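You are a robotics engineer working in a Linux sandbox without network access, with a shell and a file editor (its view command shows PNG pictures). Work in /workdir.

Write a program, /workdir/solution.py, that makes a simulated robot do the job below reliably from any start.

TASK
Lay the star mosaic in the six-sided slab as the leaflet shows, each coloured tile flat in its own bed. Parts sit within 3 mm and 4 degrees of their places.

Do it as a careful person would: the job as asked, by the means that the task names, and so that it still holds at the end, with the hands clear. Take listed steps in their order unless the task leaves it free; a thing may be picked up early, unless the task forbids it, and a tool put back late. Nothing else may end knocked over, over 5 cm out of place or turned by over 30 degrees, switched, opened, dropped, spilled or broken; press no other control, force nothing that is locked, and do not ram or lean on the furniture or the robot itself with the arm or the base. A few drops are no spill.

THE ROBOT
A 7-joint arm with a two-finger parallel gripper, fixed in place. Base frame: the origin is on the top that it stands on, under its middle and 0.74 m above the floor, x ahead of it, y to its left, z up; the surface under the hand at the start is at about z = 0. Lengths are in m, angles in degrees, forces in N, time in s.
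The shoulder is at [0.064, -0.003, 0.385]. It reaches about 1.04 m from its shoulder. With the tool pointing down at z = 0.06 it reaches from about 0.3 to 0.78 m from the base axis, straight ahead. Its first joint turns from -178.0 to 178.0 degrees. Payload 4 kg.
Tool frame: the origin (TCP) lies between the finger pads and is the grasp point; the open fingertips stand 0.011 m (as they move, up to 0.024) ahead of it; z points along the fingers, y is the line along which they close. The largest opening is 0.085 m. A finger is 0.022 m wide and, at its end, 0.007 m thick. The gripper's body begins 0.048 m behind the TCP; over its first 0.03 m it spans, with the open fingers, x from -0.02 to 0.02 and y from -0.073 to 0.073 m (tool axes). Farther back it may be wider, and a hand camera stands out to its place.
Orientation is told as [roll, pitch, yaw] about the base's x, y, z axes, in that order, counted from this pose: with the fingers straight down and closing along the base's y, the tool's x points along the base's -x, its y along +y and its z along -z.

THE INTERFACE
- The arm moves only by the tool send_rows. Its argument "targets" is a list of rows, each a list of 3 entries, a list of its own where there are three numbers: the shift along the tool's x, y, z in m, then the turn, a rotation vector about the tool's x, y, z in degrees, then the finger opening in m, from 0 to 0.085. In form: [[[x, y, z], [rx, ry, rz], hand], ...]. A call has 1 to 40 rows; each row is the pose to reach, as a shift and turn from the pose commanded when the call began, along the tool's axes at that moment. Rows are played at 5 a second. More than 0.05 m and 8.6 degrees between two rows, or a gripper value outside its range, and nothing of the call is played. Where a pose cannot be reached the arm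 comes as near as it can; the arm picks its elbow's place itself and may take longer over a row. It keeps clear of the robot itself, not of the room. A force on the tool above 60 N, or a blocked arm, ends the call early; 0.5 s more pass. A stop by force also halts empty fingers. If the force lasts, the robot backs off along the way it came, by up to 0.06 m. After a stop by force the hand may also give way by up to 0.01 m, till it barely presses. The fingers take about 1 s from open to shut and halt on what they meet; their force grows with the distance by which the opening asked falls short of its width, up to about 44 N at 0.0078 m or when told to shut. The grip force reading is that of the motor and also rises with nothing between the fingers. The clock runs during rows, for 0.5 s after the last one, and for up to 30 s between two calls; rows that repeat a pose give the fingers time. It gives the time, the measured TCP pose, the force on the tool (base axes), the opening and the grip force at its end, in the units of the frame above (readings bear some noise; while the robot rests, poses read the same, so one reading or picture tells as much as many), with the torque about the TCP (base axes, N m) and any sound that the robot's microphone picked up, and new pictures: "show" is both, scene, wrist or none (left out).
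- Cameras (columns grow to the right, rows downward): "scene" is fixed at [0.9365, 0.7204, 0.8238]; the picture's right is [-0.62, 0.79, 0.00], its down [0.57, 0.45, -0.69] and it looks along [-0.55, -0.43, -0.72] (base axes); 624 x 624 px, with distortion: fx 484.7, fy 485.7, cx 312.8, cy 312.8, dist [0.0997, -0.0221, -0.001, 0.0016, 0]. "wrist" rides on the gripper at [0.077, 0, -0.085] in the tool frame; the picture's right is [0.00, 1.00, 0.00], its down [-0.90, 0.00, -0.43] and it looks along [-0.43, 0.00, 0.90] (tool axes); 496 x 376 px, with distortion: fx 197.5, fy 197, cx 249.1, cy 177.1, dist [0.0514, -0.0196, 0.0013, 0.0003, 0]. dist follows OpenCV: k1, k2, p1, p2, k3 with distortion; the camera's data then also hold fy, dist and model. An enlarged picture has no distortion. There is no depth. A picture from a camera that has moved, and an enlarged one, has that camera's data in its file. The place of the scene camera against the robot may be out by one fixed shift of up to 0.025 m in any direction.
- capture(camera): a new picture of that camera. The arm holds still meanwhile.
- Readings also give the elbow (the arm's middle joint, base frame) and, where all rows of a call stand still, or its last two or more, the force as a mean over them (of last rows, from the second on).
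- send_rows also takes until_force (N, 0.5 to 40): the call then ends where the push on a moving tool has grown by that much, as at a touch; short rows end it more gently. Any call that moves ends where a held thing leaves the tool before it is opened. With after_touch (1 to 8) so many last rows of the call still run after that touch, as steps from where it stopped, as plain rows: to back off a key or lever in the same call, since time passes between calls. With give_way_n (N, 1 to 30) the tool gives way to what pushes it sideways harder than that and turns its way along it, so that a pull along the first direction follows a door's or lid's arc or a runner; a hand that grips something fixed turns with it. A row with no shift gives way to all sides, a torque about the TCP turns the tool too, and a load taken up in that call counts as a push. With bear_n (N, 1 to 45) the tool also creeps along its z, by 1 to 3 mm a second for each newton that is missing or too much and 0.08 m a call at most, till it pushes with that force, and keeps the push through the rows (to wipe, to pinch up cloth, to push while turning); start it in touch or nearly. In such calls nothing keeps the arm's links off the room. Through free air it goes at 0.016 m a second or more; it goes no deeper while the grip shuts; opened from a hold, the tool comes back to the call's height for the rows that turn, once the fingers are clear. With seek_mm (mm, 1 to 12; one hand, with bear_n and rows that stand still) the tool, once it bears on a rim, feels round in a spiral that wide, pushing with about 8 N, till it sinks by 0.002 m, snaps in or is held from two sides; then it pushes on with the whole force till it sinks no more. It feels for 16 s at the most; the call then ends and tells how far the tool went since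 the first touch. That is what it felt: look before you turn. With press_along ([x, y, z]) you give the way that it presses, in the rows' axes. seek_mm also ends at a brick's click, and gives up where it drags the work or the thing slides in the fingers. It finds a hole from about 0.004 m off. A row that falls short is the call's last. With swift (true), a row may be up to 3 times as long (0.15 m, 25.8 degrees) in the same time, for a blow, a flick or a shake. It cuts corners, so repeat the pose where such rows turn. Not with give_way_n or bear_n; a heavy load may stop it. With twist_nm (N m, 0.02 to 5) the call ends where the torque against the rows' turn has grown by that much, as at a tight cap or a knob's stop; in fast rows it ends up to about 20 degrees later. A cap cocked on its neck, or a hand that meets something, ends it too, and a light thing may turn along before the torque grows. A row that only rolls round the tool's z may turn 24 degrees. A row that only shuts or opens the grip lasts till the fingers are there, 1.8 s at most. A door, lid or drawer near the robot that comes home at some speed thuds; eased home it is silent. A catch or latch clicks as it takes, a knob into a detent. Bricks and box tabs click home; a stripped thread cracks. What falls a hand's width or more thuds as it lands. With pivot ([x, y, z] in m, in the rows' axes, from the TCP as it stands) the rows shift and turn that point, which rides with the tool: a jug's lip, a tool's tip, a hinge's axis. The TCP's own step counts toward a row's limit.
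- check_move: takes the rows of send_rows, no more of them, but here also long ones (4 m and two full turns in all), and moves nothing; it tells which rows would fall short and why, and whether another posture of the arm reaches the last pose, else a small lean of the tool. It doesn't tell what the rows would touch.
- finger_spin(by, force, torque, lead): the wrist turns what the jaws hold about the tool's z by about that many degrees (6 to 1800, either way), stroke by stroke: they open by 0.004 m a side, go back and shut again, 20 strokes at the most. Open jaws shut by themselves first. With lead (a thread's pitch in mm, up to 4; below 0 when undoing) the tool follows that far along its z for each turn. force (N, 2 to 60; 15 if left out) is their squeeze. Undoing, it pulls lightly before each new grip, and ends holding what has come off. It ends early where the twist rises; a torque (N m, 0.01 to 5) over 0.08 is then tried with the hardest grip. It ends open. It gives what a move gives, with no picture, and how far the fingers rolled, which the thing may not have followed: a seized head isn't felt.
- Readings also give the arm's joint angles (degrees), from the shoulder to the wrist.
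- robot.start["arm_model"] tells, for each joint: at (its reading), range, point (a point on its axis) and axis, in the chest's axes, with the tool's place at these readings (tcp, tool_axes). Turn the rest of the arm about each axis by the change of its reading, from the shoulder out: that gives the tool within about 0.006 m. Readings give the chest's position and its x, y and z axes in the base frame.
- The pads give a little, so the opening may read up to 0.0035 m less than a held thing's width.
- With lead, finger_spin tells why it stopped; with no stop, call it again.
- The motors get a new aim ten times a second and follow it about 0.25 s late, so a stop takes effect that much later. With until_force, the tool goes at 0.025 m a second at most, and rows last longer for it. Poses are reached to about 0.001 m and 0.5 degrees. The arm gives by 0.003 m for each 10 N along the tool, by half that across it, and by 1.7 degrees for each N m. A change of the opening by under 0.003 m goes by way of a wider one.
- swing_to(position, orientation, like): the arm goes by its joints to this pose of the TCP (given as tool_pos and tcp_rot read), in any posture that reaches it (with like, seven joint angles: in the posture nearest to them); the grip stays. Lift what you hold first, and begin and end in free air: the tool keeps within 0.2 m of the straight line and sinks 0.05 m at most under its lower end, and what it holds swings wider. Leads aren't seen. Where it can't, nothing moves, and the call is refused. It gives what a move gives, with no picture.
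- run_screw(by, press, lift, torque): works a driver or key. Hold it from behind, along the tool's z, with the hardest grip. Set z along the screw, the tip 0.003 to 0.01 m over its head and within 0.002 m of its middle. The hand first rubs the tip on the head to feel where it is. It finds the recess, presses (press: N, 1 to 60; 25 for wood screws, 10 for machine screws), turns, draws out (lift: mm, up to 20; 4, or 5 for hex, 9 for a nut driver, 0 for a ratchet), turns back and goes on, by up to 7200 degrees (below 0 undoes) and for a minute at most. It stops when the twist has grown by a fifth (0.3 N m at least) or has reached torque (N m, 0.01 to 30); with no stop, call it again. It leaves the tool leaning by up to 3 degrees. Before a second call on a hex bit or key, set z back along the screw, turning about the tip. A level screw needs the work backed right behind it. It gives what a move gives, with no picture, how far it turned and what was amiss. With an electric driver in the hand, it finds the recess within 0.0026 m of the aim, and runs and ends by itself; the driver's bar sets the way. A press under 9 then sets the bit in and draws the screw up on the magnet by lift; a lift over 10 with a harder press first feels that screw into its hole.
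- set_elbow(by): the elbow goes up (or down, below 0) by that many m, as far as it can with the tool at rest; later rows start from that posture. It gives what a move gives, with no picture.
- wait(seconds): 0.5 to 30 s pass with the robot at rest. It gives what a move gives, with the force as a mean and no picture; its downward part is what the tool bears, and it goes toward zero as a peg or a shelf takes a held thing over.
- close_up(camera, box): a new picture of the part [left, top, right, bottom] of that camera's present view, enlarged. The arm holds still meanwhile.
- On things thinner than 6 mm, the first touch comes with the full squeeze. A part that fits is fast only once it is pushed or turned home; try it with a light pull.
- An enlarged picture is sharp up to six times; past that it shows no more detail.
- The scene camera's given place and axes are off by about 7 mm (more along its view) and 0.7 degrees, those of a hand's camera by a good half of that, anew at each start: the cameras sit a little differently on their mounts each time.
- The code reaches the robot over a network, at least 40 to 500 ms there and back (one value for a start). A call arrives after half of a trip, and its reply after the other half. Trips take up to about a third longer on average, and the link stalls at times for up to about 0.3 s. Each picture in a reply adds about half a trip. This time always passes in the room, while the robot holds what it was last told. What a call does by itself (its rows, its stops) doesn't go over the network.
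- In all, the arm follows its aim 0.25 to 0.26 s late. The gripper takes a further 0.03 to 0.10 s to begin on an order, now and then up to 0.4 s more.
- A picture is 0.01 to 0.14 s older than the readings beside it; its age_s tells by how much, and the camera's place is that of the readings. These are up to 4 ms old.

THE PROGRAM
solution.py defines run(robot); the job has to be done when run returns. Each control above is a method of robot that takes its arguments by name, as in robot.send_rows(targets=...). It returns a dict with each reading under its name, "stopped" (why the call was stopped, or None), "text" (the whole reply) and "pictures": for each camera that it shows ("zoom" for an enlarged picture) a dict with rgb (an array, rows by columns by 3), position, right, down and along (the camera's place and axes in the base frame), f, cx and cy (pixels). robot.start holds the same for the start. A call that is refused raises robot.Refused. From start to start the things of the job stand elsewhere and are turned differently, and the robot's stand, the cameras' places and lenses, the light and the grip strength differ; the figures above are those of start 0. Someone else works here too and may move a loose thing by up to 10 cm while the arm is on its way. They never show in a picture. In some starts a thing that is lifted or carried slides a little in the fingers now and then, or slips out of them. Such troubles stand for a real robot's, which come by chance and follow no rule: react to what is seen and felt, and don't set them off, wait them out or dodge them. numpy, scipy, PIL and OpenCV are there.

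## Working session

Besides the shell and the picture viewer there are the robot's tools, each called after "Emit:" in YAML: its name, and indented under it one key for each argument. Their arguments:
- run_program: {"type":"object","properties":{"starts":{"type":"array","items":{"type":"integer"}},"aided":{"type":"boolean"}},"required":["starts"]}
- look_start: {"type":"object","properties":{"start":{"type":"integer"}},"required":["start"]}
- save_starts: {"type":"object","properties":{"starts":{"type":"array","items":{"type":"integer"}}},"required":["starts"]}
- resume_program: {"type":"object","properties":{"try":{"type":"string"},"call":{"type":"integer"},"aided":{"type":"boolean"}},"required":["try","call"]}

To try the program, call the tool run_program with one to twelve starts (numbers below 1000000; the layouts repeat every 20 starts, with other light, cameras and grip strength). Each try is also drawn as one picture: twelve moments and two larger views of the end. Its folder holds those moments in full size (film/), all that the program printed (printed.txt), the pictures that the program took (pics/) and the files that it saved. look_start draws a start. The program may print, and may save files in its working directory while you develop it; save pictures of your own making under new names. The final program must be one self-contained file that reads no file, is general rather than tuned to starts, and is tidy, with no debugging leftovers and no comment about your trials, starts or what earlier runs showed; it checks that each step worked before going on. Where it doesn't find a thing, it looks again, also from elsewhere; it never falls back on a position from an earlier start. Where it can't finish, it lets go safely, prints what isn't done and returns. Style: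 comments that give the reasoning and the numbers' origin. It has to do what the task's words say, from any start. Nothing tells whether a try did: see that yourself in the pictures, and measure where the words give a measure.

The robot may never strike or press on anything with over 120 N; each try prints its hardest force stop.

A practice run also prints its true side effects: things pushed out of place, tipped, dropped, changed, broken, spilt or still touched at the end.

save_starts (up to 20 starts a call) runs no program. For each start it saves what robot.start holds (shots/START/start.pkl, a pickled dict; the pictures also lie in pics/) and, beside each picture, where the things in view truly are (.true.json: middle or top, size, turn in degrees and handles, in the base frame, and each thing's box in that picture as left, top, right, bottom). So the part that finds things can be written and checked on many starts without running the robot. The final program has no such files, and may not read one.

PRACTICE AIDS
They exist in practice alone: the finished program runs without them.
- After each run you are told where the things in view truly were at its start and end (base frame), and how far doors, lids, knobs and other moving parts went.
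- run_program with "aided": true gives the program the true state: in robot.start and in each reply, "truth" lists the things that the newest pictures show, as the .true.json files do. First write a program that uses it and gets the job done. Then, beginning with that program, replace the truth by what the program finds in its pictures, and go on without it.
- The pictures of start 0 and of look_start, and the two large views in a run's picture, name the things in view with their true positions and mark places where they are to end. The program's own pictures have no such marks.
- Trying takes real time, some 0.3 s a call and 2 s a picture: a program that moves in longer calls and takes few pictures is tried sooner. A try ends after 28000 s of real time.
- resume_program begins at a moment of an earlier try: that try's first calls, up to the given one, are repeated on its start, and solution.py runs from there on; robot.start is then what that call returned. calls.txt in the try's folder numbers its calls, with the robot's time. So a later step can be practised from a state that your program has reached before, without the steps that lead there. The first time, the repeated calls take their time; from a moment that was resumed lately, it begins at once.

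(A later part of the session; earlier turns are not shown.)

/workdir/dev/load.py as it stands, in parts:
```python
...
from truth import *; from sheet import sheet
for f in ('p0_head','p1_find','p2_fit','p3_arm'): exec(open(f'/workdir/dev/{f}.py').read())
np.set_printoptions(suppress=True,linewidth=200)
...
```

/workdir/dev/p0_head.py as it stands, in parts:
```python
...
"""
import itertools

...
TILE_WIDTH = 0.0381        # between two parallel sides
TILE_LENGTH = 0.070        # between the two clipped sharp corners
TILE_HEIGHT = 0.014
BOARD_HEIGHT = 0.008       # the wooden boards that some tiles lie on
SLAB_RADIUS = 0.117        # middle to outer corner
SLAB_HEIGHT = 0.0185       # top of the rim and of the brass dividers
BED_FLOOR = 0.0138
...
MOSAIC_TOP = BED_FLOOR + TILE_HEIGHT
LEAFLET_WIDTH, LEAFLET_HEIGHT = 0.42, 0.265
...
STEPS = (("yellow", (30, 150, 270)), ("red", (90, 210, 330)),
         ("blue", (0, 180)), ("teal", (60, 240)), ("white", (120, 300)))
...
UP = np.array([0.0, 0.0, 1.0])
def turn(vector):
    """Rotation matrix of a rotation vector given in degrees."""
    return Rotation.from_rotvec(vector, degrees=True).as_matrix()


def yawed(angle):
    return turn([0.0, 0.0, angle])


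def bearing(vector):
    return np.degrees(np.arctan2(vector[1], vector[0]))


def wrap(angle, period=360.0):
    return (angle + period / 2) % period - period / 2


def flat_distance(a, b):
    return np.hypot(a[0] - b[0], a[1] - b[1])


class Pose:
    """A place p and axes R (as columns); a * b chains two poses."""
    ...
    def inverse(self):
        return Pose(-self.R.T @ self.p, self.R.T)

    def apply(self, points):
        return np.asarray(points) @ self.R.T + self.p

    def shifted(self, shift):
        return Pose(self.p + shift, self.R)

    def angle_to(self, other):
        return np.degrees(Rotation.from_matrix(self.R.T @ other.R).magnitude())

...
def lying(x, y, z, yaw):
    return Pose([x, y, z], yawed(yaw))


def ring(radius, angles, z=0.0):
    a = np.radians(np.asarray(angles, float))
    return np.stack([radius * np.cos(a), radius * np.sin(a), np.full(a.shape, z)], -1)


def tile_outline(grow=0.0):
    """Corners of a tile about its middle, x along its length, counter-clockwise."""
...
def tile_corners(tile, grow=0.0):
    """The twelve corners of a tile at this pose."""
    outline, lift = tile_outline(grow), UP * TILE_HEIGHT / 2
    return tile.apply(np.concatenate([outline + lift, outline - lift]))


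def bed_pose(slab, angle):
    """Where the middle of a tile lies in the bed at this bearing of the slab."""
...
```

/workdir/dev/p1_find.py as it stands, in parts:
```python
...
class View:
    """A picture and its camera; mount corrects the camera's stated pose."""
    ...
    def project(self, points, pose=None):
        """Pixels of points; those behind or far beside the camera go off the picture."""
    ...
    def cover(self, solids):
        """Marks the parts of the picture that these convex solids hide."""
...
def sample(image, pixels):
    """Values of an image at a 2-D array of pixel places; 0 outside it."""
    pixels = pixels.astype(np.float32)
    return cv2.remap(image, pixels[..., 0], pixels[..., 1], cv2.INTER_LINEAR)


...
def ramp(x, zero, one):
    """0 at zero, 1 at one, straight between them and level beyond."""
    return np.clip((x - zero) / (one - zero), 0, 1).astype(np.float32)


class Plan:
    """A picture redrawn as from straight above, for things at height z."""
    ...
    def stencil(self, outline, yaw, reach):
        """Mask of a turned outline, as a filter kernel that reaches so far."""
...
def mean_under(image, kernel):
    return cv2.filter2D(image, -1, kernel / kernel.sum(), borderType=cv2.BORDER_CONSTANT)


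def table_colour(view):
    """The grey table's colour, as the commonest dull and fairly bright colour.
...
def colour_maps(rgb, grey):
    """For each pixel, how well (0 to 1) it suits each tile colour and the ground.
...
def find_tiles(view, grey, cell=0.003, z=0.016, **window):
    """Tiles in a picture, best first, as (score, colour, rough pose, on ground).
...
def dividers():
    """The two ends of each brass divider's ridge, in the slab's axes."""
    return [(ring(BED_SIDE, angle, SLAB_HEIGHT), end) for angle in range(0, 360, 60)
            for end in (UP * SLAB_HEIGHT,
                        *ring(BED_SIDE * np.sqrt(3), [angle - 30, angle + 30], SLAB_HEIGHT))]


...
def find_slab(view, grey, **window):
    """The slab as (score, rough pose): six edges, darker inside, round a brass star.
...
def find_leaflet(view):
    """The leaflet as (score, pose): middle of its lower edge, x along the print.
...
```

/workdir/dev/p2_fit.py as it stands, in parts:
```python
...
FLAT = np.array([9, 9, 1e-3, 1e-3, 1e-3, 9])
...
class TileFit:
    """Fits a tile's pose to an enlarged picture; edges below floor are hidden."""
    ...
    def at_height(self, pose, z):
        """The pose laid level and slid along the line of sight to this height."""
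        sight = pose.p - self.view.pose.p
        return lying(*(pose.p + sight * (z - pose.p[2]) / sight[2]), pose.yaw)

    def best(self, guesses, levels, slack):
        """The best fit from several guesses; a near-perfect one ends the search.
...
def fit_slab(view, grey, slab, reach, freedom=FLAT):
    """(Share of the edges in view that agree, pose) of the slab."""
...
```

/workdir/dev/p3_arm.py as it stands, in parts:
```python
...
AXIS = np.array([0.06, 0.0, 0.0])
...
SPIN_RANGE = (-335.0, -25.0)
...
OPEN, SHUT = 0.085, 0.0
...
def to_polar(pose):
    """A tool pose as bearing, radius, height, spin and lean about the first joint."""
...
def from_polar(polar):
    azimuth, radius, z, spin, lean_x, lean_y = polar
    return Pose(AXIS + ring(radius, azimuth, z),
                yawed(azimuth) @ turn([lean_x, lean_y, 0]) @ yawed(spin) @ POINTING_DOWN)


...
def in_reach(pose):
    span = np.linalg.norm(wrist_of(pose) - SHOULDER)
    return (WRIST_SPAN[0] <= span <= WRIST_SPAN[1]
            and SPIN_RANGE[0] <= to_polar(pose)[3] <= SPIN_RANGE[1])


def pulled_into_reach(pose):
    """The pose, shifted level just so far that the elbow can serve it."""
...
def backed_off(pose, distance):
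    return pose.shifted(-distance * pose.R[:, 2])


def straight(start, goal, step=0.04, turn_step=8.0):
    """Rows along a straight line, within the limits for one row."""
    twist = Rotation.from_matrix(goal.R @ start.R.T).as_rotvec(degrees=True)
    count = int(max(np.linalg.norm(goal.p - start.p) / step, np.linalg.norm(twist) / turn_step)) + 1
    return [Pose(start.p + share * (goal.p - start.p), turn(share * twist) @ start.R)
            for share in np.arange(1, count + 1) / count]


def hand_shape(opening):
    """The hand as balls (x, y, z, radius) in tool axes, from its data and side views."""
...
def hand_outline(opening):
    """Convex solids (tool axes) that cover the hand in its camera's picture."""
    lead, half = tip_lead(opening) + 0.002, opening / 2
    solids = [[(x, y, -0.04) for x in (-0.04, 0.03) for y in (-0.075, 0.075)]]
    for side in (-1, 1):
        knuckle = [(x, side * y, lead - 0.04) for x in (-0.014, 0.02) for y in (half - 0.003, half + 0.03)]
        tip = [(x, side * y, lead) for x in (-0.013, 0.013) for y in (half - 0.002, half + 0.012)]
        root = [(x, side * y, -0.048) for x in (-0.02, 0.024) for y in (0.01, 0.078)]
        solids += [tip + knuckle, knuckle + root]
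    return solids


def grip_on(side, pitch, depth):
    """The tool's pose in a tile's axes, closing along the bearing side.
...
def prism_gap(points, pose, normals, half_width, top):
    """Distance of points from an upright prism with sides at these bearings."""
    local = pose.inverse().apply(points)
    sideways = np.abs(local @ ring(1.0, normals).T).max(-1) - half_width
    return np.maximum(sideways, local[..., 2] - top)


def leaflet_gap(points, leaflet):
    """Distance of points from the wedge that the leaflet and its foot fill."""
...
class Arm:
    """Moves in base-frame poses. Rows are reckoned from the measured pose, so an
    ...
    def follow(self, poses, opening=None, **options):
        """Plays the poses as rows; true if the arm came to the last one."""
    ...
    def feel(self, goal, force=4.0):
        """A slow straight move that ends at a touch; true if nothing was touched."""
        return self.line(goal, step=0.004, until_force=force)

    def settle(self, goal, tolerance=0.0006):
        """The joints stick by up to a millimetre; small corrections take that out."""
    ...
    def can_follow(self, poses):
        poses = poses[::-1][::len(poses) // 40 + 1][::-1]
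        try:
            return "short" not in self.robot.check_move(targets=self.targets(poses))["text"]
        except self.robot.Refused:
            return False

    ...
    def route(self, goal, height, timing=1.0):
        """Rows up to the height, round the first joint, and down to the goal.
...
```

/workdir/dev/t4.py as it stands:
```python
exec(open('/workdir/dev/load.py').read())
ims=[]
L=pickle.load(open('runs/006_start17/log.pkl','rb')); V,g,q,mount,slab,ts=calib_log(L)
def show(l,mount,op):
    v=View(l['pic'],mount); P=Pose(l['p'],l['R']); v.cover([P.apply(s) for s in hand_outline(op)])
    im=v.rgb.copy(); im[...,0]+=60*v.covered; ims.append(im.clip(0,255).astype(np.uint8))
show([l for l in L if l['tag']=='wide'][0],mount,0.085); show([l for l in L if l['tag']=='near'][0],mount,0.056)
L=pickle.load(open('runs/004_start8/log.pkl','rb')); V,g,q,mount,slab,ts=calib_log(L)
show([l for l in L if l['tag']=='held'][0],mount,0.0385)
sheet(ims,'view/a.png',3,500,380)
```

View /workdir/view/a.png

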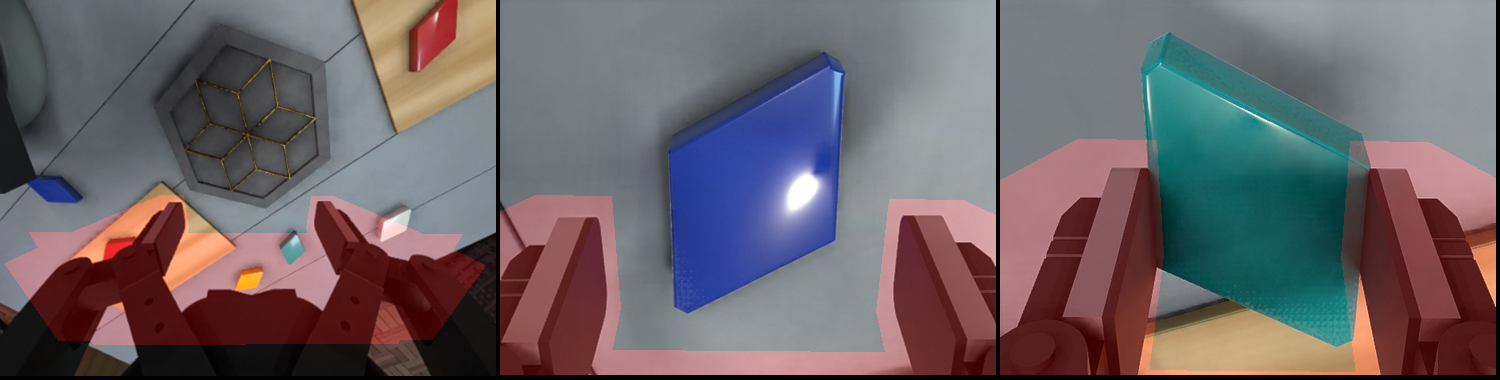

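```bash
cd /workdir; python - <<'E'
s=open('dev/p3_arm.py').read()
s=s.replace('''    solids = [[(x, y, -0.04) for x in (-0.04, 0.03) for y in (-0.075, 0.075)]]''','''    solids = [[(x, side * y, -0.047) for x, y in ((0.022, 0.07), (-0.06, 0.115)) for side in (-1, 1)]]''')
s=s.replace("for x in (-0.014, 0.02) for y in (half - 0.003, half + 0.03)]","for x in (-0.014, 0.014) for y in (half - 0.002, half + 0.025)]")
s=s.replace("for x in (-0.02, 0.024) for y in (0.01, 0.078)]","for x in (-0.02, 0.022) for y in (0.01, 0.072)]")
open('dev/p3_arm.py','w').write(s)
E
cat > dev/p4_job.py <<'E'
# --------------------------------------------------------------- the cameras
class Eyes:
    """Takes pictures; those of the hand camera come corrected for its mount."""

    def __init__(self, arm):
        self.arm, self.robot = arm, arm.robot
        self.lens = View(self.robot.start["pictures"]["wrist"])
        self.stated = arm.pose.inverse() * self.lens.pose
        self.mount = Pose([0, 0, 0])
        self.grey = table_colour(self.lens)

    @property
    def camera(self):
        """The hand camera's pose in the tool's axes."""
        return self.stated * self.mount

    def hand(self):
        return [self.arm.pose.apply(solid) for solid in hand_outline(self.arm.gap)]

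    def scene(self):
        return View(self.robot.capture(camera="scene")["pictures"]["scene"])

    def wide(self):
        picture = self.robot.capture(camera="wrist")["pictures"]["wrist"]
        return View(picture, self.mount).cover(self.hand())

    def zoom(self, point, radius):
        """An enlarged picture of a level disc round the point."""
        size = np.array(self.lens.covered.shape[::-1])
        pixels = self.lens.project(point + ring(radius, range(0, 360, 30)), self.arm.pose * self.camera)
        low, high = np.clip([pixels.min(0), pixels.max(0)], 0, size)
        if pixels.min() <= -1e4 or (high - low).min() < 30:
            low, high = (0, 0), size
        reply = self.robot.close_up(camera="wrist", box=[int(edge) for edge in (*low, *high)])
        return View(reply["pictures"]["zoom"], self.mount)


# ------------------------------------------------------------------- the job
CARRY_HEIGHT = 0.09        # of the TCP: a held tile then passes 3 cm over the mosaic
ABOVE_LEAFLET = LEAFLET_HEIGHT + 0.065
LOOK_BACK = 0.03           # the last look at a tile is taken this far before the grasp
HOVER = 0.022              # and the last look at a bed this far above the release
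FINGER_ROOM = 0.0008       # kept between fingertips and the tiles already laid
LONGEST_DROP = 0.009       # above the bed's floor; the dividers' slopes guide the fall
BED_PLAY = 0.0011          # each way, between a tile's sides and the dividers
GOOD_TILE_FIT, GOOD_SLAB_FIT = 0.7, 0.55      # shares of edges; wrong poses stay far below

Sighting = namedtuple("Sighting", "score colour pose")
Grasp = namedtuple("Grasp", "pose side direct")


class Job:
    def __init__(self, robot):
        self.robot = robot
        self.arm = Arm(robot)
        self.eyes = Eyes(self.arm)
        self.leaflet = self.slab = None
        self.scene_error = np.zeros(3)
        self.sightings = []
        self.laid = {}             # bearing of a bed: colour of the tile in it
        self.held = None           # the held tile's pose in the tool's axes
        self.failed = []           # grasp poses that did not work for the present bed

    # .................................................................. moving
    def leaflet_room(self, poses, opening=OPEN):
        if self.leaflet is None:
            return np.inf
        balls = hand_shape(opening)
        points = np.array([pose.apply(balls[:, :3]) for pose in poses])
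        return (leaflet_gap(points, self.leaflet) - balls[:, 3]).min()

    def way_to(self, goal, then=()):
        """The lowest rows to the goal that clear the leaflet and that the arm can follow."""
        start = self.arm.pose
        if np.linalg.norm(goal.p - start.p) < 0.02 and goal.angle_to(start) < 22:
            rows = straight(start, goal)
            return rows if self.arm.can_follow(rows + list(then)) else None
        wanted = min(0.03, self.leaflet_room([start, goal]) - 0.004)
        heights = (CARRY_HEIGHT, 0.14, 0.22) if self.leaflet else ()
        for height in (*heights, ABOVE_LEAFLET):
            routes = (self.arm.route(goal, height, timing) for timing in (1, 3, 1 / 3))
            rows = next((rows for rows in routes if self.leaflet_room(rows) >= wanted), None)
            if rows and self.arm.can_follow(rows + list(then)):
                return rows
        return None

    def go(self, goal, opening=None, then=()):
        """Travels to the goal; two rows at rest let the arm settle for a picture."""
        rows = self.way_to(goal, then)
        return rows is not None and self.arm.follow(rows + [goal] * 2, opening)

    def view_from_above(self, point, distance, spin_change=0):
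        """Brings the camera over the point, as squarely as reach and leaflet allow."""
        azimuth, wanted = bearing(point - AXIS), self.arm.spin + spin_change
        options = itertools.product(range(-60, 61, 10), [self.arm.spin, *range(-330, -29, 30)])
        tries = 0
        for lean, spin in sorted(options, key=lambda o: 8 * abs(o[0]) + abs(o[1] - wanted)):
            axes = from_polar([azimuth, 0, 0, spin, 0, lean]).R
            pose = Pose(point - axes @ (self.eyes.camera.p + distance * UP), axes)
            if (in_reach(pose) and lowest_point(pose, OPEN) > 0.045
                    and self.leaflet_room([pose]) > 0.04):
                if self.go(pose, OPEN):
                    return True
                tries += 1
                if tries == 4:
                    break
        return False

    # ............................................................... the table
    def survey(self):
        """Finds leaflet and slab, with the arm in other places while it hides them."""
        views = [View(self.robot.start["pictures"]["scene"]), self.eyes.lens]
        leaflets, slabs, scenes = [], [], []
        for azimuth in (-50, 55, -95, 0):
            if self.go(from_polar([azimuth, 0.36, ABOVE_LEAFLET, -150, 0, 0])):
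                views += [self.eyes.scene(), self.eyes.wide()]
            for scene, wide in zip(views[::2], views[1::2]):
                scenes.append(scene)
                leaflets.append(find_leaflet(scene))
                slabs.append(find_slab(scene, table_colour(scene)))
            views = []
            leaflet, slab = (max(found, key=lambda item: item[0]) for found in (leaflets, slabs))
            if leaflet[0] > 0.62 and slab[0] > 0.6:
                break
        if leaflet[0] < 0.45 or slab[0] < 0.4:
            return False
        self.leaflet = leaflet[1]
        if not self.calibrate(slab[1].p):
            return False
        self.scene_error = slab[1].p - self.slab.p
        self.leaflet = self.leaflet.shifted(-self.scene_error)
        # The slab has six equal corners; the mosaic is laid as the leaflet's reader sees it.
        self.slab = lying(*self.slab.p, self.leaflet.yaw + wrap(self.slab.yaw - self.leaflet.yaw, 60))
        for scene in scenes:
            self.note_tiles(scene, table_colour(scene), self.scene_error)
        return True

    def calibrate(self, middle):
        """Measures the hand camera's mount and the slab together, from two heights."""
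        views, slabs = [], []
        for z, spin in ((0.19, -90), (0.19, -270), (0.085, -270), (0.085, -180), (0.085, -90)):
            pose = pulled_into_reach(from_polar([bearing(middle - AXIS), flat_distance(middle, AXIS),
                                                 z, spin, 0, 0]))
            if self.leaflet_room([pose]) < 0.04 or not self.go(pose, OPEN):
                continue
            if not views:
                self.eyes.grey = table_colour(self.eyes.wide())
            view = self.eyes.zoom(middle, 0.14 if views else 0.2).cover(self.eyes.hand())
            _, rough = find_slab(view, self.eyes.grey, low=middle - 0.25, high=middle + 0.25)
            if slabs:
                rough = lying(*rough.p, slabs[0].yaw + wrap(rough.yaw - slabs[0].yaw, 60))
            share, slab = fit_slab(view, self.eyes.grey, rough, 0.008, [9, 9, 9, 0.3, 0.3, 9])
            if share > GOOD_SLAB_FIT:
                if slabs and flat_distance(slab.p, slabs[-1].p) > 0.025:
                    return self.calibrate(slab.p * [1, 1, 0])      # it was moved meanwhile
                views.append(view)
                slabs.append(slab)
                middle = slab.p * [1, 1, 0]
        if len(views) < 3:
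            return False
        share, self.eyes.mount, self.slab = calibrate(views, self.eyes.grey, slabs)
        return share > GOOD_SLAB_FIT

    def note_tiles(self, view, grey, error=0.0, **options):
        """Adds the loose tiles in a picture to the sightings, and returns them."""
        found = []
        for score, colour, pose, grounded in find_tiles(view, grey, **options):
            pose = pose.shifted(-error)
            sight = np.linspace(view.pose.p - error, pose.p, 150)
            on_slab = flat_distance(pose.p, self.slab.p) < SLAB_RADIUS
            # The leaflet's drawings are tiles too, and so are those in their beds.
            if leaflet_gap(sight, self.leaflet).min() < 0 or any(
                    laid == colour and flat_distance(pose.p, bed_pose(self.slab, angle).p) < 0.022
                    for angle, laid in self.laid.items()):
                continue
            found.append(Sighting(score + 0.5 * (grounded or on_slab), colour, pose))
        self.sightings = found + [old for old in self.sightings if not any(
            new.colour == old.colour and flat_distance(old.pose.p, new.pose.p) < 0.04 for new in found)]
        return found

    def searches(self):
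        """Each step looks for tiles anew: with the fixed camera, then with the hand's."""
        yield
        for azimuth in (-70, 70, -35, 35, 0, -105, 100):
            if self.go(from_polar([azimuth, 0.45, ABOVE_LEAFLET, -180, 0, 0]), OPEN):
                scene = self.eyes.scene()
                self.note_tiles(scene, table_colour(scene), self.scene_error)
                self.note_tiles(self.eyes.wide(), self.eyes.grey)
                yield

    def candidates(self, colour):
        """Rough poses of tiles of this colour, each just seen by the hand camera."""
        for _ in self.searches():
            while any(sighting.colour == colour for sighting in self.sightings):
                guess = max((s for s in self.sightings if s.colour == colour), key=lambda s: s.score)
                self.sightings = [s for s in self.sightings if s is not guess]
                place = guess.pose.p
                # A tile may have been moved by 10 cm, perhaps to where the fingers hide it.
                for distance, spin_change in ((0.22, 0), (0.32, 180 if self.arm.spin < -180 else -180)):
                    if not self.view_from_above(place, distance, spin_change):
                        break
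                    found = self.note_tiles(self.eyes.wide(), self.eyes.grey, cell=0.002,
                                            low=place - 0.2, high=place + 0.2)
                    found = [s for s in found if s.colour == colour and s.score > 0.6]
                    if found:
                        nearest = min(found, key=lambda s: flat_distance(s.pose.p, place))
                        self.sightings = [s for s in self.sightings if s is not nearest]
                        yield nearest.pose
                        break

    def laid_tiles(self):
        return [bed_pose(self.slab, angle) for angle in self.laid]

    def measure_slab(self):
        """Refits the slab from where the hand is; false if it is not where it was."""
        solids = self.eyes.hand() + [tile_corners(tile, 0.003) for tile in self.laid_tiles()]
        if self.held:
            solids.append(tile_corners(self.arm.pose * self.held, 0.004))
        view = self.eyes.zoom(self.slab.p + SLAB_HEIGHT * UP, 0.125).cover(solids)
        for reach in (0.0015, 0.008):
            share, slab = fit_slab(view, self.eyes.grey, self.slab, reach)
            if share > GOOD_SLAB_FIT:
                self.slab = slab
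                return True
        return False

    def find_slab_again(self):
        """Looks for a slab that has been moved; the tiles in it tell how it is turned."""
        middle = self.slab.p
        for spin in (-180, -90, -270):
            if not self.go(pulled_into_reach(from_polar([bearing(middle - AXIS), flat_distance(middle, AXIS),
                                                         0.22, spin, 0, 0]))):
                continue
            view = self.eyes.wide()
            score, rough = find_slab(view, self.eyes.grey, low=middle - 0.28, high=middle + 0.28)
            maps = colour_maps(view.rgb, self.eyes.grey)
            maps["white"] = maps["dull"] * ramp(maps["value"], 0.7, 1.0)

            def merit(slab):
                seen = [sample(maps[colour], view.project(bed_pose(slab, angle).p[None, None]))[0, 0]
                        for angle, colour in self.laid.items()]
                return sum(seen) - abs(wrap(slab.yaw - self.slab.yaw)) / 200

            if score > 0.4:
                self.slab = max((lying(*rough.p, rough.yaw + 60 * k) for k in range(6)), key=merit)
                if self.measure_slab():
                    return True
        return False

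    # .................................................................. picking
    def finger_floor(self, angle):
        """The height that the fingertips must stay above at this bed."""
        bed = bed_pose(self.slab, angle)
        # The middles of beds that share a side are 43 mm apart, of others 75 or more.
        crowded = any(flat_distance(bed.p, tile.p) < 0.06 for tile in self.laid_tiles())
        return (MOSAIC_TOP if crowded else SLAB_HEIGHT) + FINGER_ROOM

    def release_poses(self, angle, held):
        """Tool poses in reach that let a tile, held like this, go level over the bed."""
        bed, poses = bed_pose(self.slab, angle), []
        for flip in (0, 180):
            pose = bed * lying(0, 0, 0, flip) * held.inverse()
            drop = max(0.0003, self.finger_floor(angle) - lowest_point(pose, TILE_WIDTH))
            pose = pose.shifted(drop * UP)
            if (drop < LONGEST_DROP and pose.tilt < 27 and in_reach(pose)
                    and self.leaflet_room([pose]) > 0.02):
                poses.append(pose)
        return poses

    def hand_fits(self, pose, tile, opening, others):
        """Whether the hand clears leaflet, table, slab and these other tiles, open and shut."""
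        balls = np.concatenate([hand_shape(opening), hand_shape(opening - 0.016)])
        points, radii = pose.apply(balls[:, :3]), balls[:, 3]
        gaps = [prism_gap(points, self.slab, (30, 90, 150), SLAB_RADIUS * np.sqrt(3) / 2, SLAB_HEIGHT)]
        gaps += [prism_gap(points, other, (60, 120), TILE_WIDTH / 2, TILE_HEIGHT / 2)
                 for other in others if flat_distance(other.p, tile.p) > 0.025]
        return ((np.min([points[:, 2], *gaps], 0) - radii * 1.3).min() > 0.0005
                and self.leaflet_room([pose, backed_off(pose, LOOK_BACK)], opening) > 0.02)

    def grasps(self, tile, angle):
        """Ways to take the tile, best first.

        A direct grasp holds it just as the bed allows. Any other grips deep, for
        tiles at the edge of reach, which are set down nearer and taken again.
        """
        depth = 0.005 if self.finger_floor(angle) > MOSAIC_TOP else 0.008
        options = [(abs(pitch), side, pitch, depth + abs(pitch) * 1e-4, True)
                   for side in (60, 120) for pitch in range(-20, 21, 5)]
        options += [(40 + abs(pitch) / 2 + 25 * (side == 0) + 2000 * (0.01 - deep), side, pitch, deep, False)
                    for side in (60, 120, 0) for pitch in range(-60, 61, 10) for deep in (0.01, 0.006, 0.003)]
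        ranked = []
        for cost, side, pitch, deep, direct in options:
            grip = grip_on(side, pitch, deep)
            if direct and not self.release_poses(angle, grip.inverse()):
                continue
            for flip in (0, 180):
                pose = tile * lying(0, 0, 0, flip) * grip
                if in_reach(pose) and in_reach(backed_off(pose, LOOK_BACK)) and not any(
                        flat_distance(pose.p, old.p) < 0.015 and pose.angle_to(old) < 8 for old in self.failed):
                    travel = abs(to_polar(pose)[3] - self.arm.spin) / 40
                    ranked.append((cost + travel, Grasp(pose, side, direct)))
        ranked.sort(key=lambda item: item[0])
        # Sightings are rough and some are false, so in the end the fingers feel their way.
        for others in ([s.pose for s in self.sightings], []):
            for _, grasp in ranked:
                if self.hand_fits(grasp.pose, tile, approach_opening(grasp), others + self.laid_tiles()):
                    yield grasp

    def measure_tile(self, colour, rough):
        """The tile's exact pose from a close look, or None if it is not there."""
        fit = TileFit(self.eyes.zoom(rough.p, 0.05), colour, self.eyes.grey)
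        on_slab = flat_distance(rough.p, self.slab.p) < SLAB_RADIUS + 0.02
        supports = (BED_FLOOR, SLAB_HEIGHT, MOSAIC_TOP) if on_slab else (0.0, BOARD_HEIGHT)
        levels = [support + TILE_HEIGHT / 2 for support in supports]
        # A tile that rests on the edge of a board leans by 7 to 20 degrees.
        guesses = [rough] + [fit.at_height(rough, z) for z in levels]
        guesses += [Pose(rough.p, turn(ring(13, hinge)) @ yawed(rough.yaw)) for hinge in range(0, 360, 60)]
        share, tile = fit.best(guesses, levels, 0.0025)
        return tile if share > GOOD_TILE_FIT and tile.p[2] > 0.004 else None

    def holding(self):
        """The pads read up to 3.5 mm under a thing's width; empty ones shut fully."""
        if self.arm.gap < TILE_WIDTH - 0.006:
            self.held = None
        return self.held is not None

    def take(self, colour, tile, angle):
        """Picks the tile up; gives the grasp used, or None."""
        measured = False
        for _ in range(5):
            for grasp in itertools.islice(self.grasps(tile, angle), 25):
                over = backed_off(grasp.pose, LOOK_BACK)
                aimed = (measured and np.linalg.norm(over.p - self.arm.pose.p) < 0.012
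                         and over.angle_to(self.arm.pose) < 9)
                if self.go(over, approach_opening(grasp), straight(over, grasp.pose, 0.01)):
                    break
                self.failed.append(grasp.pose)
            else:
                return None
            if aimed:
                return grasp if self.close_on(tile, grasp) else None
            tile, measured = self.measure_tile(colour, tile), True
            if tile is None:
                return None
        return None

    def close_on(self, tile, grasp):
        """Feels down to the grasp, shuts the fingers and lifts; true if the tile came along."""
        if self.arm.feel(grasp.pose):
            self.arm.settle(grasp.pose)
        if np.linalg.norm(self.arm.pose.p - grasp.pose.p) < 0.003:
            self.arm.grip(SHUT)
            if abs(self.arm.gap - (TILE_WIDTH if grasp.side else TILE_LENGTH)) < 0.005:
                # The fingers centre and square the tile; only its place along them may be off.
                self.held = grasp.pose.inverse() * tile
                self.held.p += (grasp.pose.p - self.arm.pose.p) @ grasp.pose.R * [1, 0, 1]
            else:
                self.arm.grip(approach_opening(grasp))
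        self.arm.line(backed_off(self.arm.pose, LOOK_BACK).shifted(0.006 * UP), step=0.015)
        if not self.holding():
            self.failed.append(grasp.pose)
        return self.holding()

    # .................................................................. placing
    def measure_held(self, colour):
        """Measures the tile in the fingers, where it may have slid or swung."""
        tool = self.arm.pose
        fit = TileFit(self.eyes.zoom((tool * self.held).p, 0.05), colour, self.eyes.grey)
        guesses = [tool * self.held]
        for swing, slide in itertools.product((0, 15, -15, 30, -30), (0.003, -0.003)):
            guesses.append(tool * Pose(self.held.p + slide * UP, turn([0, swing, 0]) @ self.held.R))
        share, tile = fit.best(guesses, [guesses[0].p[2]], 0.0015)
        if share > GOOD_TILE_FIT:
            self.held = tool.inverse() * tile
        return share > GOOD_TILE_FIT

    def let_go(self):
        """Opens by 4 mm a side, which leaves the tile free, and rises clear of it."""
        self.arm.grip(min(self.arm.gap + 0.008, OPEN))
        self.held = None
        self.arm.line(backed_off(self.arm.pose, 0.025), step=0.015)

    def lay(self, colour, angle):
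        """Carries the held tile to its bed and lets it in; false if the hold does not suit."""
        measured = False
        for _ in range(4):
            poses = self.release_poses(angle, self.held)
            if not poses:
                return False

            def effort(pose):
                # With the camera towards the slab's middle, more of the rim is in view.
                outward = (pose.p - self.slab.p)[:2] @ pose.R[:2, 0]
                return abs(to_polar(pose)[3] - self.arm.spin) + (0 if measured else 1500 * outward)

            release = min(poses, key=effort)
            hover = release.shifted(HOVER * UP)
            if measured and flat_distance(hover.p, self.arm.pose.p) < 0.008 and hover.angle_to(self.arm.pose) < 6:
                break
            if not self.go(hover) or not self.holding():
                return False
            measured = self.measure_held(colour) and self.measure_slab()
            if not measured and not self.find_slab_again() or not self.holding():
                return False
        else:
            return False
        # It is aimed in free air, 4 mm short, and then goes down till it is there or touches.
        self.arm.line(hover)
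        if self.holding() and self.arm.feel(release.shifted(0.004 * UP)):
            self.arm.settle(release.shifted(0.004 * UP))
            if self.holding() and self.arm.feel(release, 3.0):
                self.arm.settle(release)
        if self.holding() and self.arm.pose.p[2] > release.p[2] + 0.006:
            self.arm.line(hover)       # something lies in the bed
            return False
        self.let_go()
        return True

    def free_spots(self):
        """Places in easy reach where the fixed camera sees only bare table, or only board."""
        scene = self.eyes.scene()
        plan = Plan(scene, 0.004, 0.005)
        maps = colour_maps(plan.rgb, table_colour(scene))
        disc = plan.stencil(ring(0.06, range(0, 360, 20)), 0, 0.06)
        spots = []
        for ground, height in (("table", 0.0), ("board", BOARD_HEIGHT)):
            bare = mean_under(maps[ground], disc)[::4, ::4]
            for point, share in zip(plan.points[::4, ::4][bare > 0.6], bare[bare > 0.6]):
                point = (point - self.scene_error) * [1, 1, 0] + (height + TILE_HEIGHT / 2) * UP
                if (0.3 < flat_distance(point, AXIS) < 0.6 and leaflet_gap(point, self.leaflet) > 0.12
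                        and flat_distance(point, self.slab.p) > SLAB_RADIUS + 0.07
                        and all(flat_distance(point, s.pose.p) > 0.09 for s in self.sightings)):
                    spots.append((flat_distance(point, self.arm.pose.p) + 3 * (1 - share), point))
        chosen = []
        for _, point in sorted(spots, key=lambda spot: spot[0]):
            if all(flat_distance(point, other) > 0.08 for other in chosen):
                chosen.append(point)
        return chosen[:5]

    def set_down(self, colour):
        """Puts the held tile flat on a free spot, from where it can be taken afresh."""
        for spot in self.free_spots():
            poses = [lying(*spot, yaw) * self.held.inverse() for yaw in range(0, 360, 15)]
            poses = [pose for pose in poses if in_reach(pose) and in_reach(pose.shifted(0.03 * UP))
                     and self.leaflet_room([pose]) > 0.04]
            poses.sort(key=lambda pose: np.abs(to_polar(pose) - to_polar(self.arm.pose))[3:].sum())
            for pose in poses[:3]:
                over = pose.shifted(0.03 * UP)
                if self.holding() and self.go(over, then=straight(over, pose, 0.01)):
                    # A touch ends the descent, at the latest 3 mm under the height expected.
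                    self.arm.feel(pose.shifted(-0.003 * UP), 3.0)
                    if self.arm.pose.p[2] < pose.p[2] + 0.012:
                        return self.let_go()
                    self.arm.line(over)
                    break
        if self.holding():
            self.arm.feel(self.arm.pose.shifted(-self.arm.pose.p[2] * UP), 3.0)
            self.let_go()

    # ................................................................. checking
    def seated(self, colour, angle):
        """Whether a look from straight above shows the tile down between the dividers."""
        if not self.view_from_above(bed_pose(self.slab, angle).p, 0.16):
            return False
        view = self.eyes.zoom(bed_pose(self.slab, angle).p, 0.05)
        fit = TileFit(view, colour, self.eyes.grey, floor=BED_FLOOR + TILE_HEIGHT / 2)

        def lies_in(bed):
            share, tile = fit.fit(bed, 0.0025, FLAT)
            _, free = fit.fit(tile, 0.001)
            corners = (bed.inverse() * tile).apply(tile_outline())
            jutting = np.abs(corners @ ring(1.0, (60, 120)).T).max() - TILE_WIDTH / 2
            # On a divider a tile would jut by 2.5 mm or more and stand up to 4.7 mm too high.
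            return share > GOOD_TILE_FIT and jutting < BED_PLAY + 0.0008 and free.p[2] < bed.p[2] + 0.002

        return lies_in(bed_pose(self.slab, angle)) or (self.measure_slab() and lies_in(bed_pose(self.slab, angle)))

    def square_up(self, angle):
        """Shuts the fingers nearly to a tile's width just over the mosaic, both ways.

        That slides a tile which rides on a divider into its bed, and passes over
        one that is already down.
        """
        for side in (60, 120):
            grips = (grip_on(side, pitch, 0.005) for pitch in sorted(range(-20, 21, 5), key=abs))
            poses = next(filter(None, (self.release_poses(angle, grip.inverse()) for grip in grips)), [])
            for pose in sorted(poses, key=lambda pose: abs(to_polar(pose)[3] - self.arm.spin))[:1]:
                pose = pose.shifted((MOSAIC_TOP + FINGER_ROOM - lowest_point(pose, TILE_WIDTH)) * UP)
                if self.go(pose.shifted(HOVER * UP), 0.062):
                    if self.arm.feel(pose) and self.arm.settle(pose):
                        self.arm.grip(TILE_WIDTH + 0.001)
                        self.arm.grip(0.05)
                    self.arm.line(pose.shifted(HOVER * UP))

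    def is_done(self, colour, angle):
        if self.seated(colour, angle):
            return True
        self.square_up(angle)
        return self.seated(colour, angle)

    # ................................................................ the steps
    def fill(self, colour, angle):
        """Gets a tile of the colour into the bed, however often it has to be taken."""
        self.failed = []
        for tile in itertools.islice(self.candidates(colour), 10):
            bed = bed_pose(self.slab, angle)
            if flat_distance(tile.p, bed.p) < 0.012 and abs(wrap(tile.yaw - bed.yaw, 180)) < 20:
                if self.is_done(colour, angle):
                    return True
            grasp = self.take(colour, tile, angle)
            if grasp and grasp.direct and self.lay(colour, angle) and self.seated(colour, angle):
                return True
            if self.holding():
                self.set_down(colour)
            # Set down, slipped or not gripped: it lies about under the hand, and comes next.
            place = self.arm.pose.apply(0.04 * UP) if grasp else tile.p
            self.sightings.append(Sighting(2.0, colour, lying(*place[:2], tile.p[2], tile.yaw)))
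        return False

    def work(self):
        """Lays the tiles in the leaflet's order, then checks each again and mends what is amiss."""
        beds = [(colour, angle) for colour, angles in STEPS for angle in angles]
        for _ in range(3):
            for colour, angle in beds:
                if angle not in self.laid and self.fill(colour, angle):
                    self.laid[angle] = colour
            if not (self.view_from_above(self.slab.p, 0.26) and self.measure_slab()):
                self.find_slab_again()
            for colour, angle in beds:
                if angle in self.laid and not self.is_done(colour, angle):
                    del self.laid[angle]
                    self.sightings.append(Sighting(2.0, colour, bed_pose(self.slab, angle)))
            if len(self.laid) == len(beds):
                break

    def withdraw(self):
        if self.holding():
            self.set_down(None)
        polar = to_polar(self.arm.pose)
        self.go(from_polar([polar[0], 0.4, ABOVE_LEAFLET, np.clip(polar[3], *SPIN_RANGE), 0, 0]), OPEN)


def approach_opening(grasp):
    """9 mm of room on each side of a tile's width; all there is for its length."""
    return TILE_WIDTH + 0.018 if grasp.side else OPEN


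def lowest_point(pose, opening):
    balls = hand_shape(opening)
    return (pose.apply(balls[:, :3])[:, 2] - balls[:, 3]).min()


def run(robot):
    job = Job(robot)
    try:
        if job.survey():
            job.work()
        else:
            print("The slab or the leaflet was not found.")
    except robot.Refused as refusal:
        print("The robot refused a call:", refusal)
    job.withdraw()
    missing = [colour for colour, angles in STEPS for angle in angles if angle not in job.laid]
    print("Not laid: " + ", ".join(missing) if missing else "All twelve tiles lie in their beds.")
E
sed -i 's/^import itertools$/import itertools\nfrom collections import namedtuple/' dev/p0_head.py
cat > dev/devtail.py <<'E'


# ---- development logging
import pickle, time as _time, traceback
_out = open('out.txt', 'w', buffering=1); _depth = [0]; _job = [None]; _truth = {}; _npic = [0]; _pics = []
def _log(*a): _out.write('  ' * _depth[0] + ' '.join(map(str, a)) + '\n')
def _f(x):
    if isinstance(x, Pose): return '<%.1f %.1f %.1f y%.1f t%.1f>' % (*(x.p * 1000), x.yaw, x.tilt)
    if isinstance(x, (float, np.floating)): return '%.3f' % x
    if isinstance(x, np.ndarray): return str(x.round(3))
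    if isinstance(x, (tuple, list)): return '(' + ','.join(map(_f, x[:4])) + ')'
    if isinstance(x, (str, int, bool, np.bool_)) or x is None: return str(x)
    return '.'
def _near(p):
    T = [t for t in _truth.get('now') or [] if t['name'].endswith(('tile', 'slab'))]
    if not T: return ''
    t = min(T, key=lambda t: np.linalg.norm(np.array(t['centre']) - p.p))
    return '[err %s y%.1f tilt%s %s]' % (((p.p - t['centre']) * 1000).round(1), wrap(p.yaw - t['yaw'], 60), t['tilt'], t['name'][:6])
def _wrap(owner, name, before=False, args=True, extra=None):
    fn = getattr(owner, name) if owner else globals()[name]
    def w(*a, **k):
        if before: _log(name, *([_f(x) for x in a[1:]] if args else []), '@%.0f' % _job[0].arm.reply['time'])
        _depth[0] += 1
        try: r = fn(*a, **k)
        finally: _depth[0] -= 1
        _log('=' if before else name, *([_f(x) for x in a[1:]] if args and not before else []), '->', _f(r), extra(a, r) if extra else '')
        return r
    if owner: setattr(owner, name, w)
    else: globals()[name] = w
for n in 'survey calibrate fill take close_on lay set_down seated square_up find_slab_again'.split(): _wrap(Job, n, True)
_wrap(Job, 'go', args=False, extra=lambda a, r: '%s j%s e%.2f' % (to_polar(a[1]).round(2).tolist(), np.round(a[0].arm.reply['joint angles']).astype(int).tolist(), a[0].arm.reply['elbow'][2]))
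_wrap(Job, 'measure_held', args=False, extra=lambda a, r: _f(a[0].held))
_wrap(Job, 'note_tiles', args=False, extra=lambda a, r: '#%d n=%d' % (_npic[0], len(r)))
_wrap(TileFit, 'best', args=False, extra=lambda a, r: '#%d ' % _npic[0] + _near(r[1]))
_wrap(None, 'fit_slab', args=False, extra=lambda a, r: '#%d ' % _npic[0] + _near(r[1]))
_wrap(None, 'calibrate', args=False, extra=lambda a, r: '%s %s' % (Rotation.from_matrix(r[1].R).as_rotvec(degrees=True).round(2), _near(r[2])))
_wrap(None, 'find_leaflet', args=False); _wrap(None, 'find_slab', args=False)
_fit = TileFit.fit
def _fit2(self, *a, **k):
    r = _fit(self, *a, **k)
    if self.floor > 0:
        bed = min((bed_pose(_job[0].slab, x) for x in range(0, 360, 30)), key=lambda b: flat_distance(b.p, r[1].p))
        _log('seatfit %.2f' % r[0], _f(bed.inverse() * r[1]), '#%d' % _npic[0], _near(r[1]))
    return r
TileFit.fit = _fit2
_wrap(Arm, 'feel', args=False, extra=lambda a, r: 'err %s F%s' % (((a[0].pose.p - a[1].p) * 1000).round(1), a[0].reply['force']))
_wrap(Arm, 'grip', extra=lambda a, r: a[0].gap)
class _Robot:
    def __init__(self, r): self.r, self.start, self.Refused = r, r.start, r.Refused
    def __getattr__(self, n):
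        def call(**k):
            r = getattr(self.r, n)(**k)
            if r.get('pictures'):
                _npic[0] += 1; _truth['now'] = r.get('truth'); j = _job[0]
                pic = dict(list(r['pictures'].values())[0]); pic['rgb'] = cv2.imencode('.png', np.asarray(pic['rgb'], np.uint8))[1]
                pickle.dump(dict(n=_npic[0], pic=pic, truth=r.get('truth'), tool=(j.arm.pose.p, j.arm.pose.R), gap=j.arm.gap, mount=(j.eyes.mount.p, j.eyes.mount.R), grey=j.eyes.grey, laid=dict(j.laid), slab=j.slab and (j.slab.p, j.slab.R), held=j.held and (j.held.p, j.held.R)), _pk); _pk.flush()
            if r.get('stopped'): _log('STOPPED', r['stopped'], r.get('force'))
            if n == 'check_move' and 'short' in r['text']: _log('CHECK', r['text'][:140].replace('\n', ' '))
            elif n == 'send_rows':
                for line in r['text'].split('\n'):
                    if any(w in line for w in ('sound', 'short', 'heard')): _log('NOTE', line[:160])
            return r
        return call
_pk = open('log.pkl', 'wb')
_init = Job.__init__
def _init2(self, r): _job[0] = self; _init(self, r)
Job.__init__ = _init2
_run = run
def run(robot):
    t0 = _time.time(); c0 = _time.process_time()
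    try: _run(_Robot(robot))
    except Exception: _log(traceback.format_exc()); print(traceback.format_exc()[-900:])
    print('sim time %.0f real %.0f cpu %.0f pictures %d' % (_job[0].arm.reply['time'], _time.time() - t0, _time.process_time() - c0, _npic[0]))
E
cat > build.sh <<'E'
#!/bin/bash
cd /workdir/dev; cat p0_head.py p1_find.py p2_fit.py p3_arm.py p4_job.py > ../solution.py
for f in "$@"; do cat $f.py >> ../solution.py; done
python -m py_compile ../solution.py && echo built $(wc -l < ../solution.py)
E
chmod +x build.sh; ./build.sh devtail; sed -i "s/'p3_arm'): exec/'p3_arm','p4_job'): exec/" dev/load.py; python dev/t4.py; python - <<'E'
exec(open('/workdir/dev/load.py').read())
class R: start=start(0); Refused=Exception
j=Job(R); j.leaflet=find_leaflet(View(R.start['pictures']['scene']))[1]; j.slab=lying(.335,.2,0,90)
t0=time.time(); r=j.arm.route(from_polar([-50,.36,.33,-150,0,0]),.33); print(len(r),time.time()-t0, max(np.linalg.norm(a.p-b.p) for a,b in zip(r,r[1:])), max(a.angle_to(b) for a,b in zip(r,r[1:])))
t0=time.time(); g=next(j.grasps(lying(.4,-.3,.007,20),30)); print(g,time.time()-t0)
E
```

```text
built 1518
30 0.015750885009765625 0.02877058197020723 6.6666666666666945
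Grasp(pose=<__main__.Pose object at 0x7f20a974d010>, side=120, direct=True) 0.11548280715942383
```

Emit:
run_program:
  starts: [1]
  aided: true

```text
start 1: the program ran to its end; ended at 793 s after 788 calls; force stops 0; side effects: none; picture: runs/007_start1/film.png
truly, at the start (base frame, m): six-sided slab middle [0.316, 0.199, 0.009], turned 92.0 degrees; yellow tile middle [0.471, -0.216, 0.011], turned 180.0 degrees; red tile middle [0.281, 0.444, 0.015], turned -98.0 degrees; yellow tile middle [0.309, 0.531, 0.015], turned 158.0 degrees; red tile middle [0.31, -0.034, 0.015], turned 66.0 degrees; yellow tile middle [0.428, -0.002, 0.015], turned 44.0 degrees; red tile middle [0.512, 0.592, 0.007], turned -47.0 degrees; blue tile middle [0.313, -0.231, 0.015], turned 91.0 degrees; teal tile middle [0.427, 0.38, 0.015], turned 87.0 degrees; white tile middle [0.564, -0.075, 0.007], turned 66.0 degrees; blue tile middle [0.293, 0.669, 0.011], turned -142.0 degrees; teal tile middle [0.186, -0.061, 0.007], turned -77.0 degrees; white tile middle [0.396, 0.505, 0.015], turned -97.0 degrees
truly, at the end (base frame, m): six-sided slab middle [0.316, 0.199, 0.009], turned 92.0 degrees; yellow tile middle [0.36, 0.201, 0.021], turned -178.0 degrees; red tile middle [0.273, 0.198, 0.021], turned -179.0 degrees; yellow tile middle [0.296, 0.161, 0.021], turned 61.0 degrees; red tile middle [0.337, 0.237, 0.021], turned -118.0 degrees; yellow tile middle [0.293, 0.235, 0.021], turned 121.0 degrees; red tile middle [0.338, 0.161, 0.021], turned -58.0 degrees; blue tile middle [0.314, 0.273, 0.021], turned -179.0 degrees; teal tile middle [0.48, 0.27, 0.007], turned 131.0 degrees; white tile middle [0.253, 0.16, 0.021], turned 122.0 degrees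; blue tile middle [0.318, 0.124, 0.021], turned -179.0 degrees; teal tile middle [0.251, 0.235, 0.021], turned 61.0 degrees; white tile middle [0.38, 0.238, 0.021], turned -58.0 degrees; second tile board middle [0.35, 0.505, 0.004], turned 90.0 degrees
Not laid: teal
sim time 793 real 611 cpu 75 pictures 198
```

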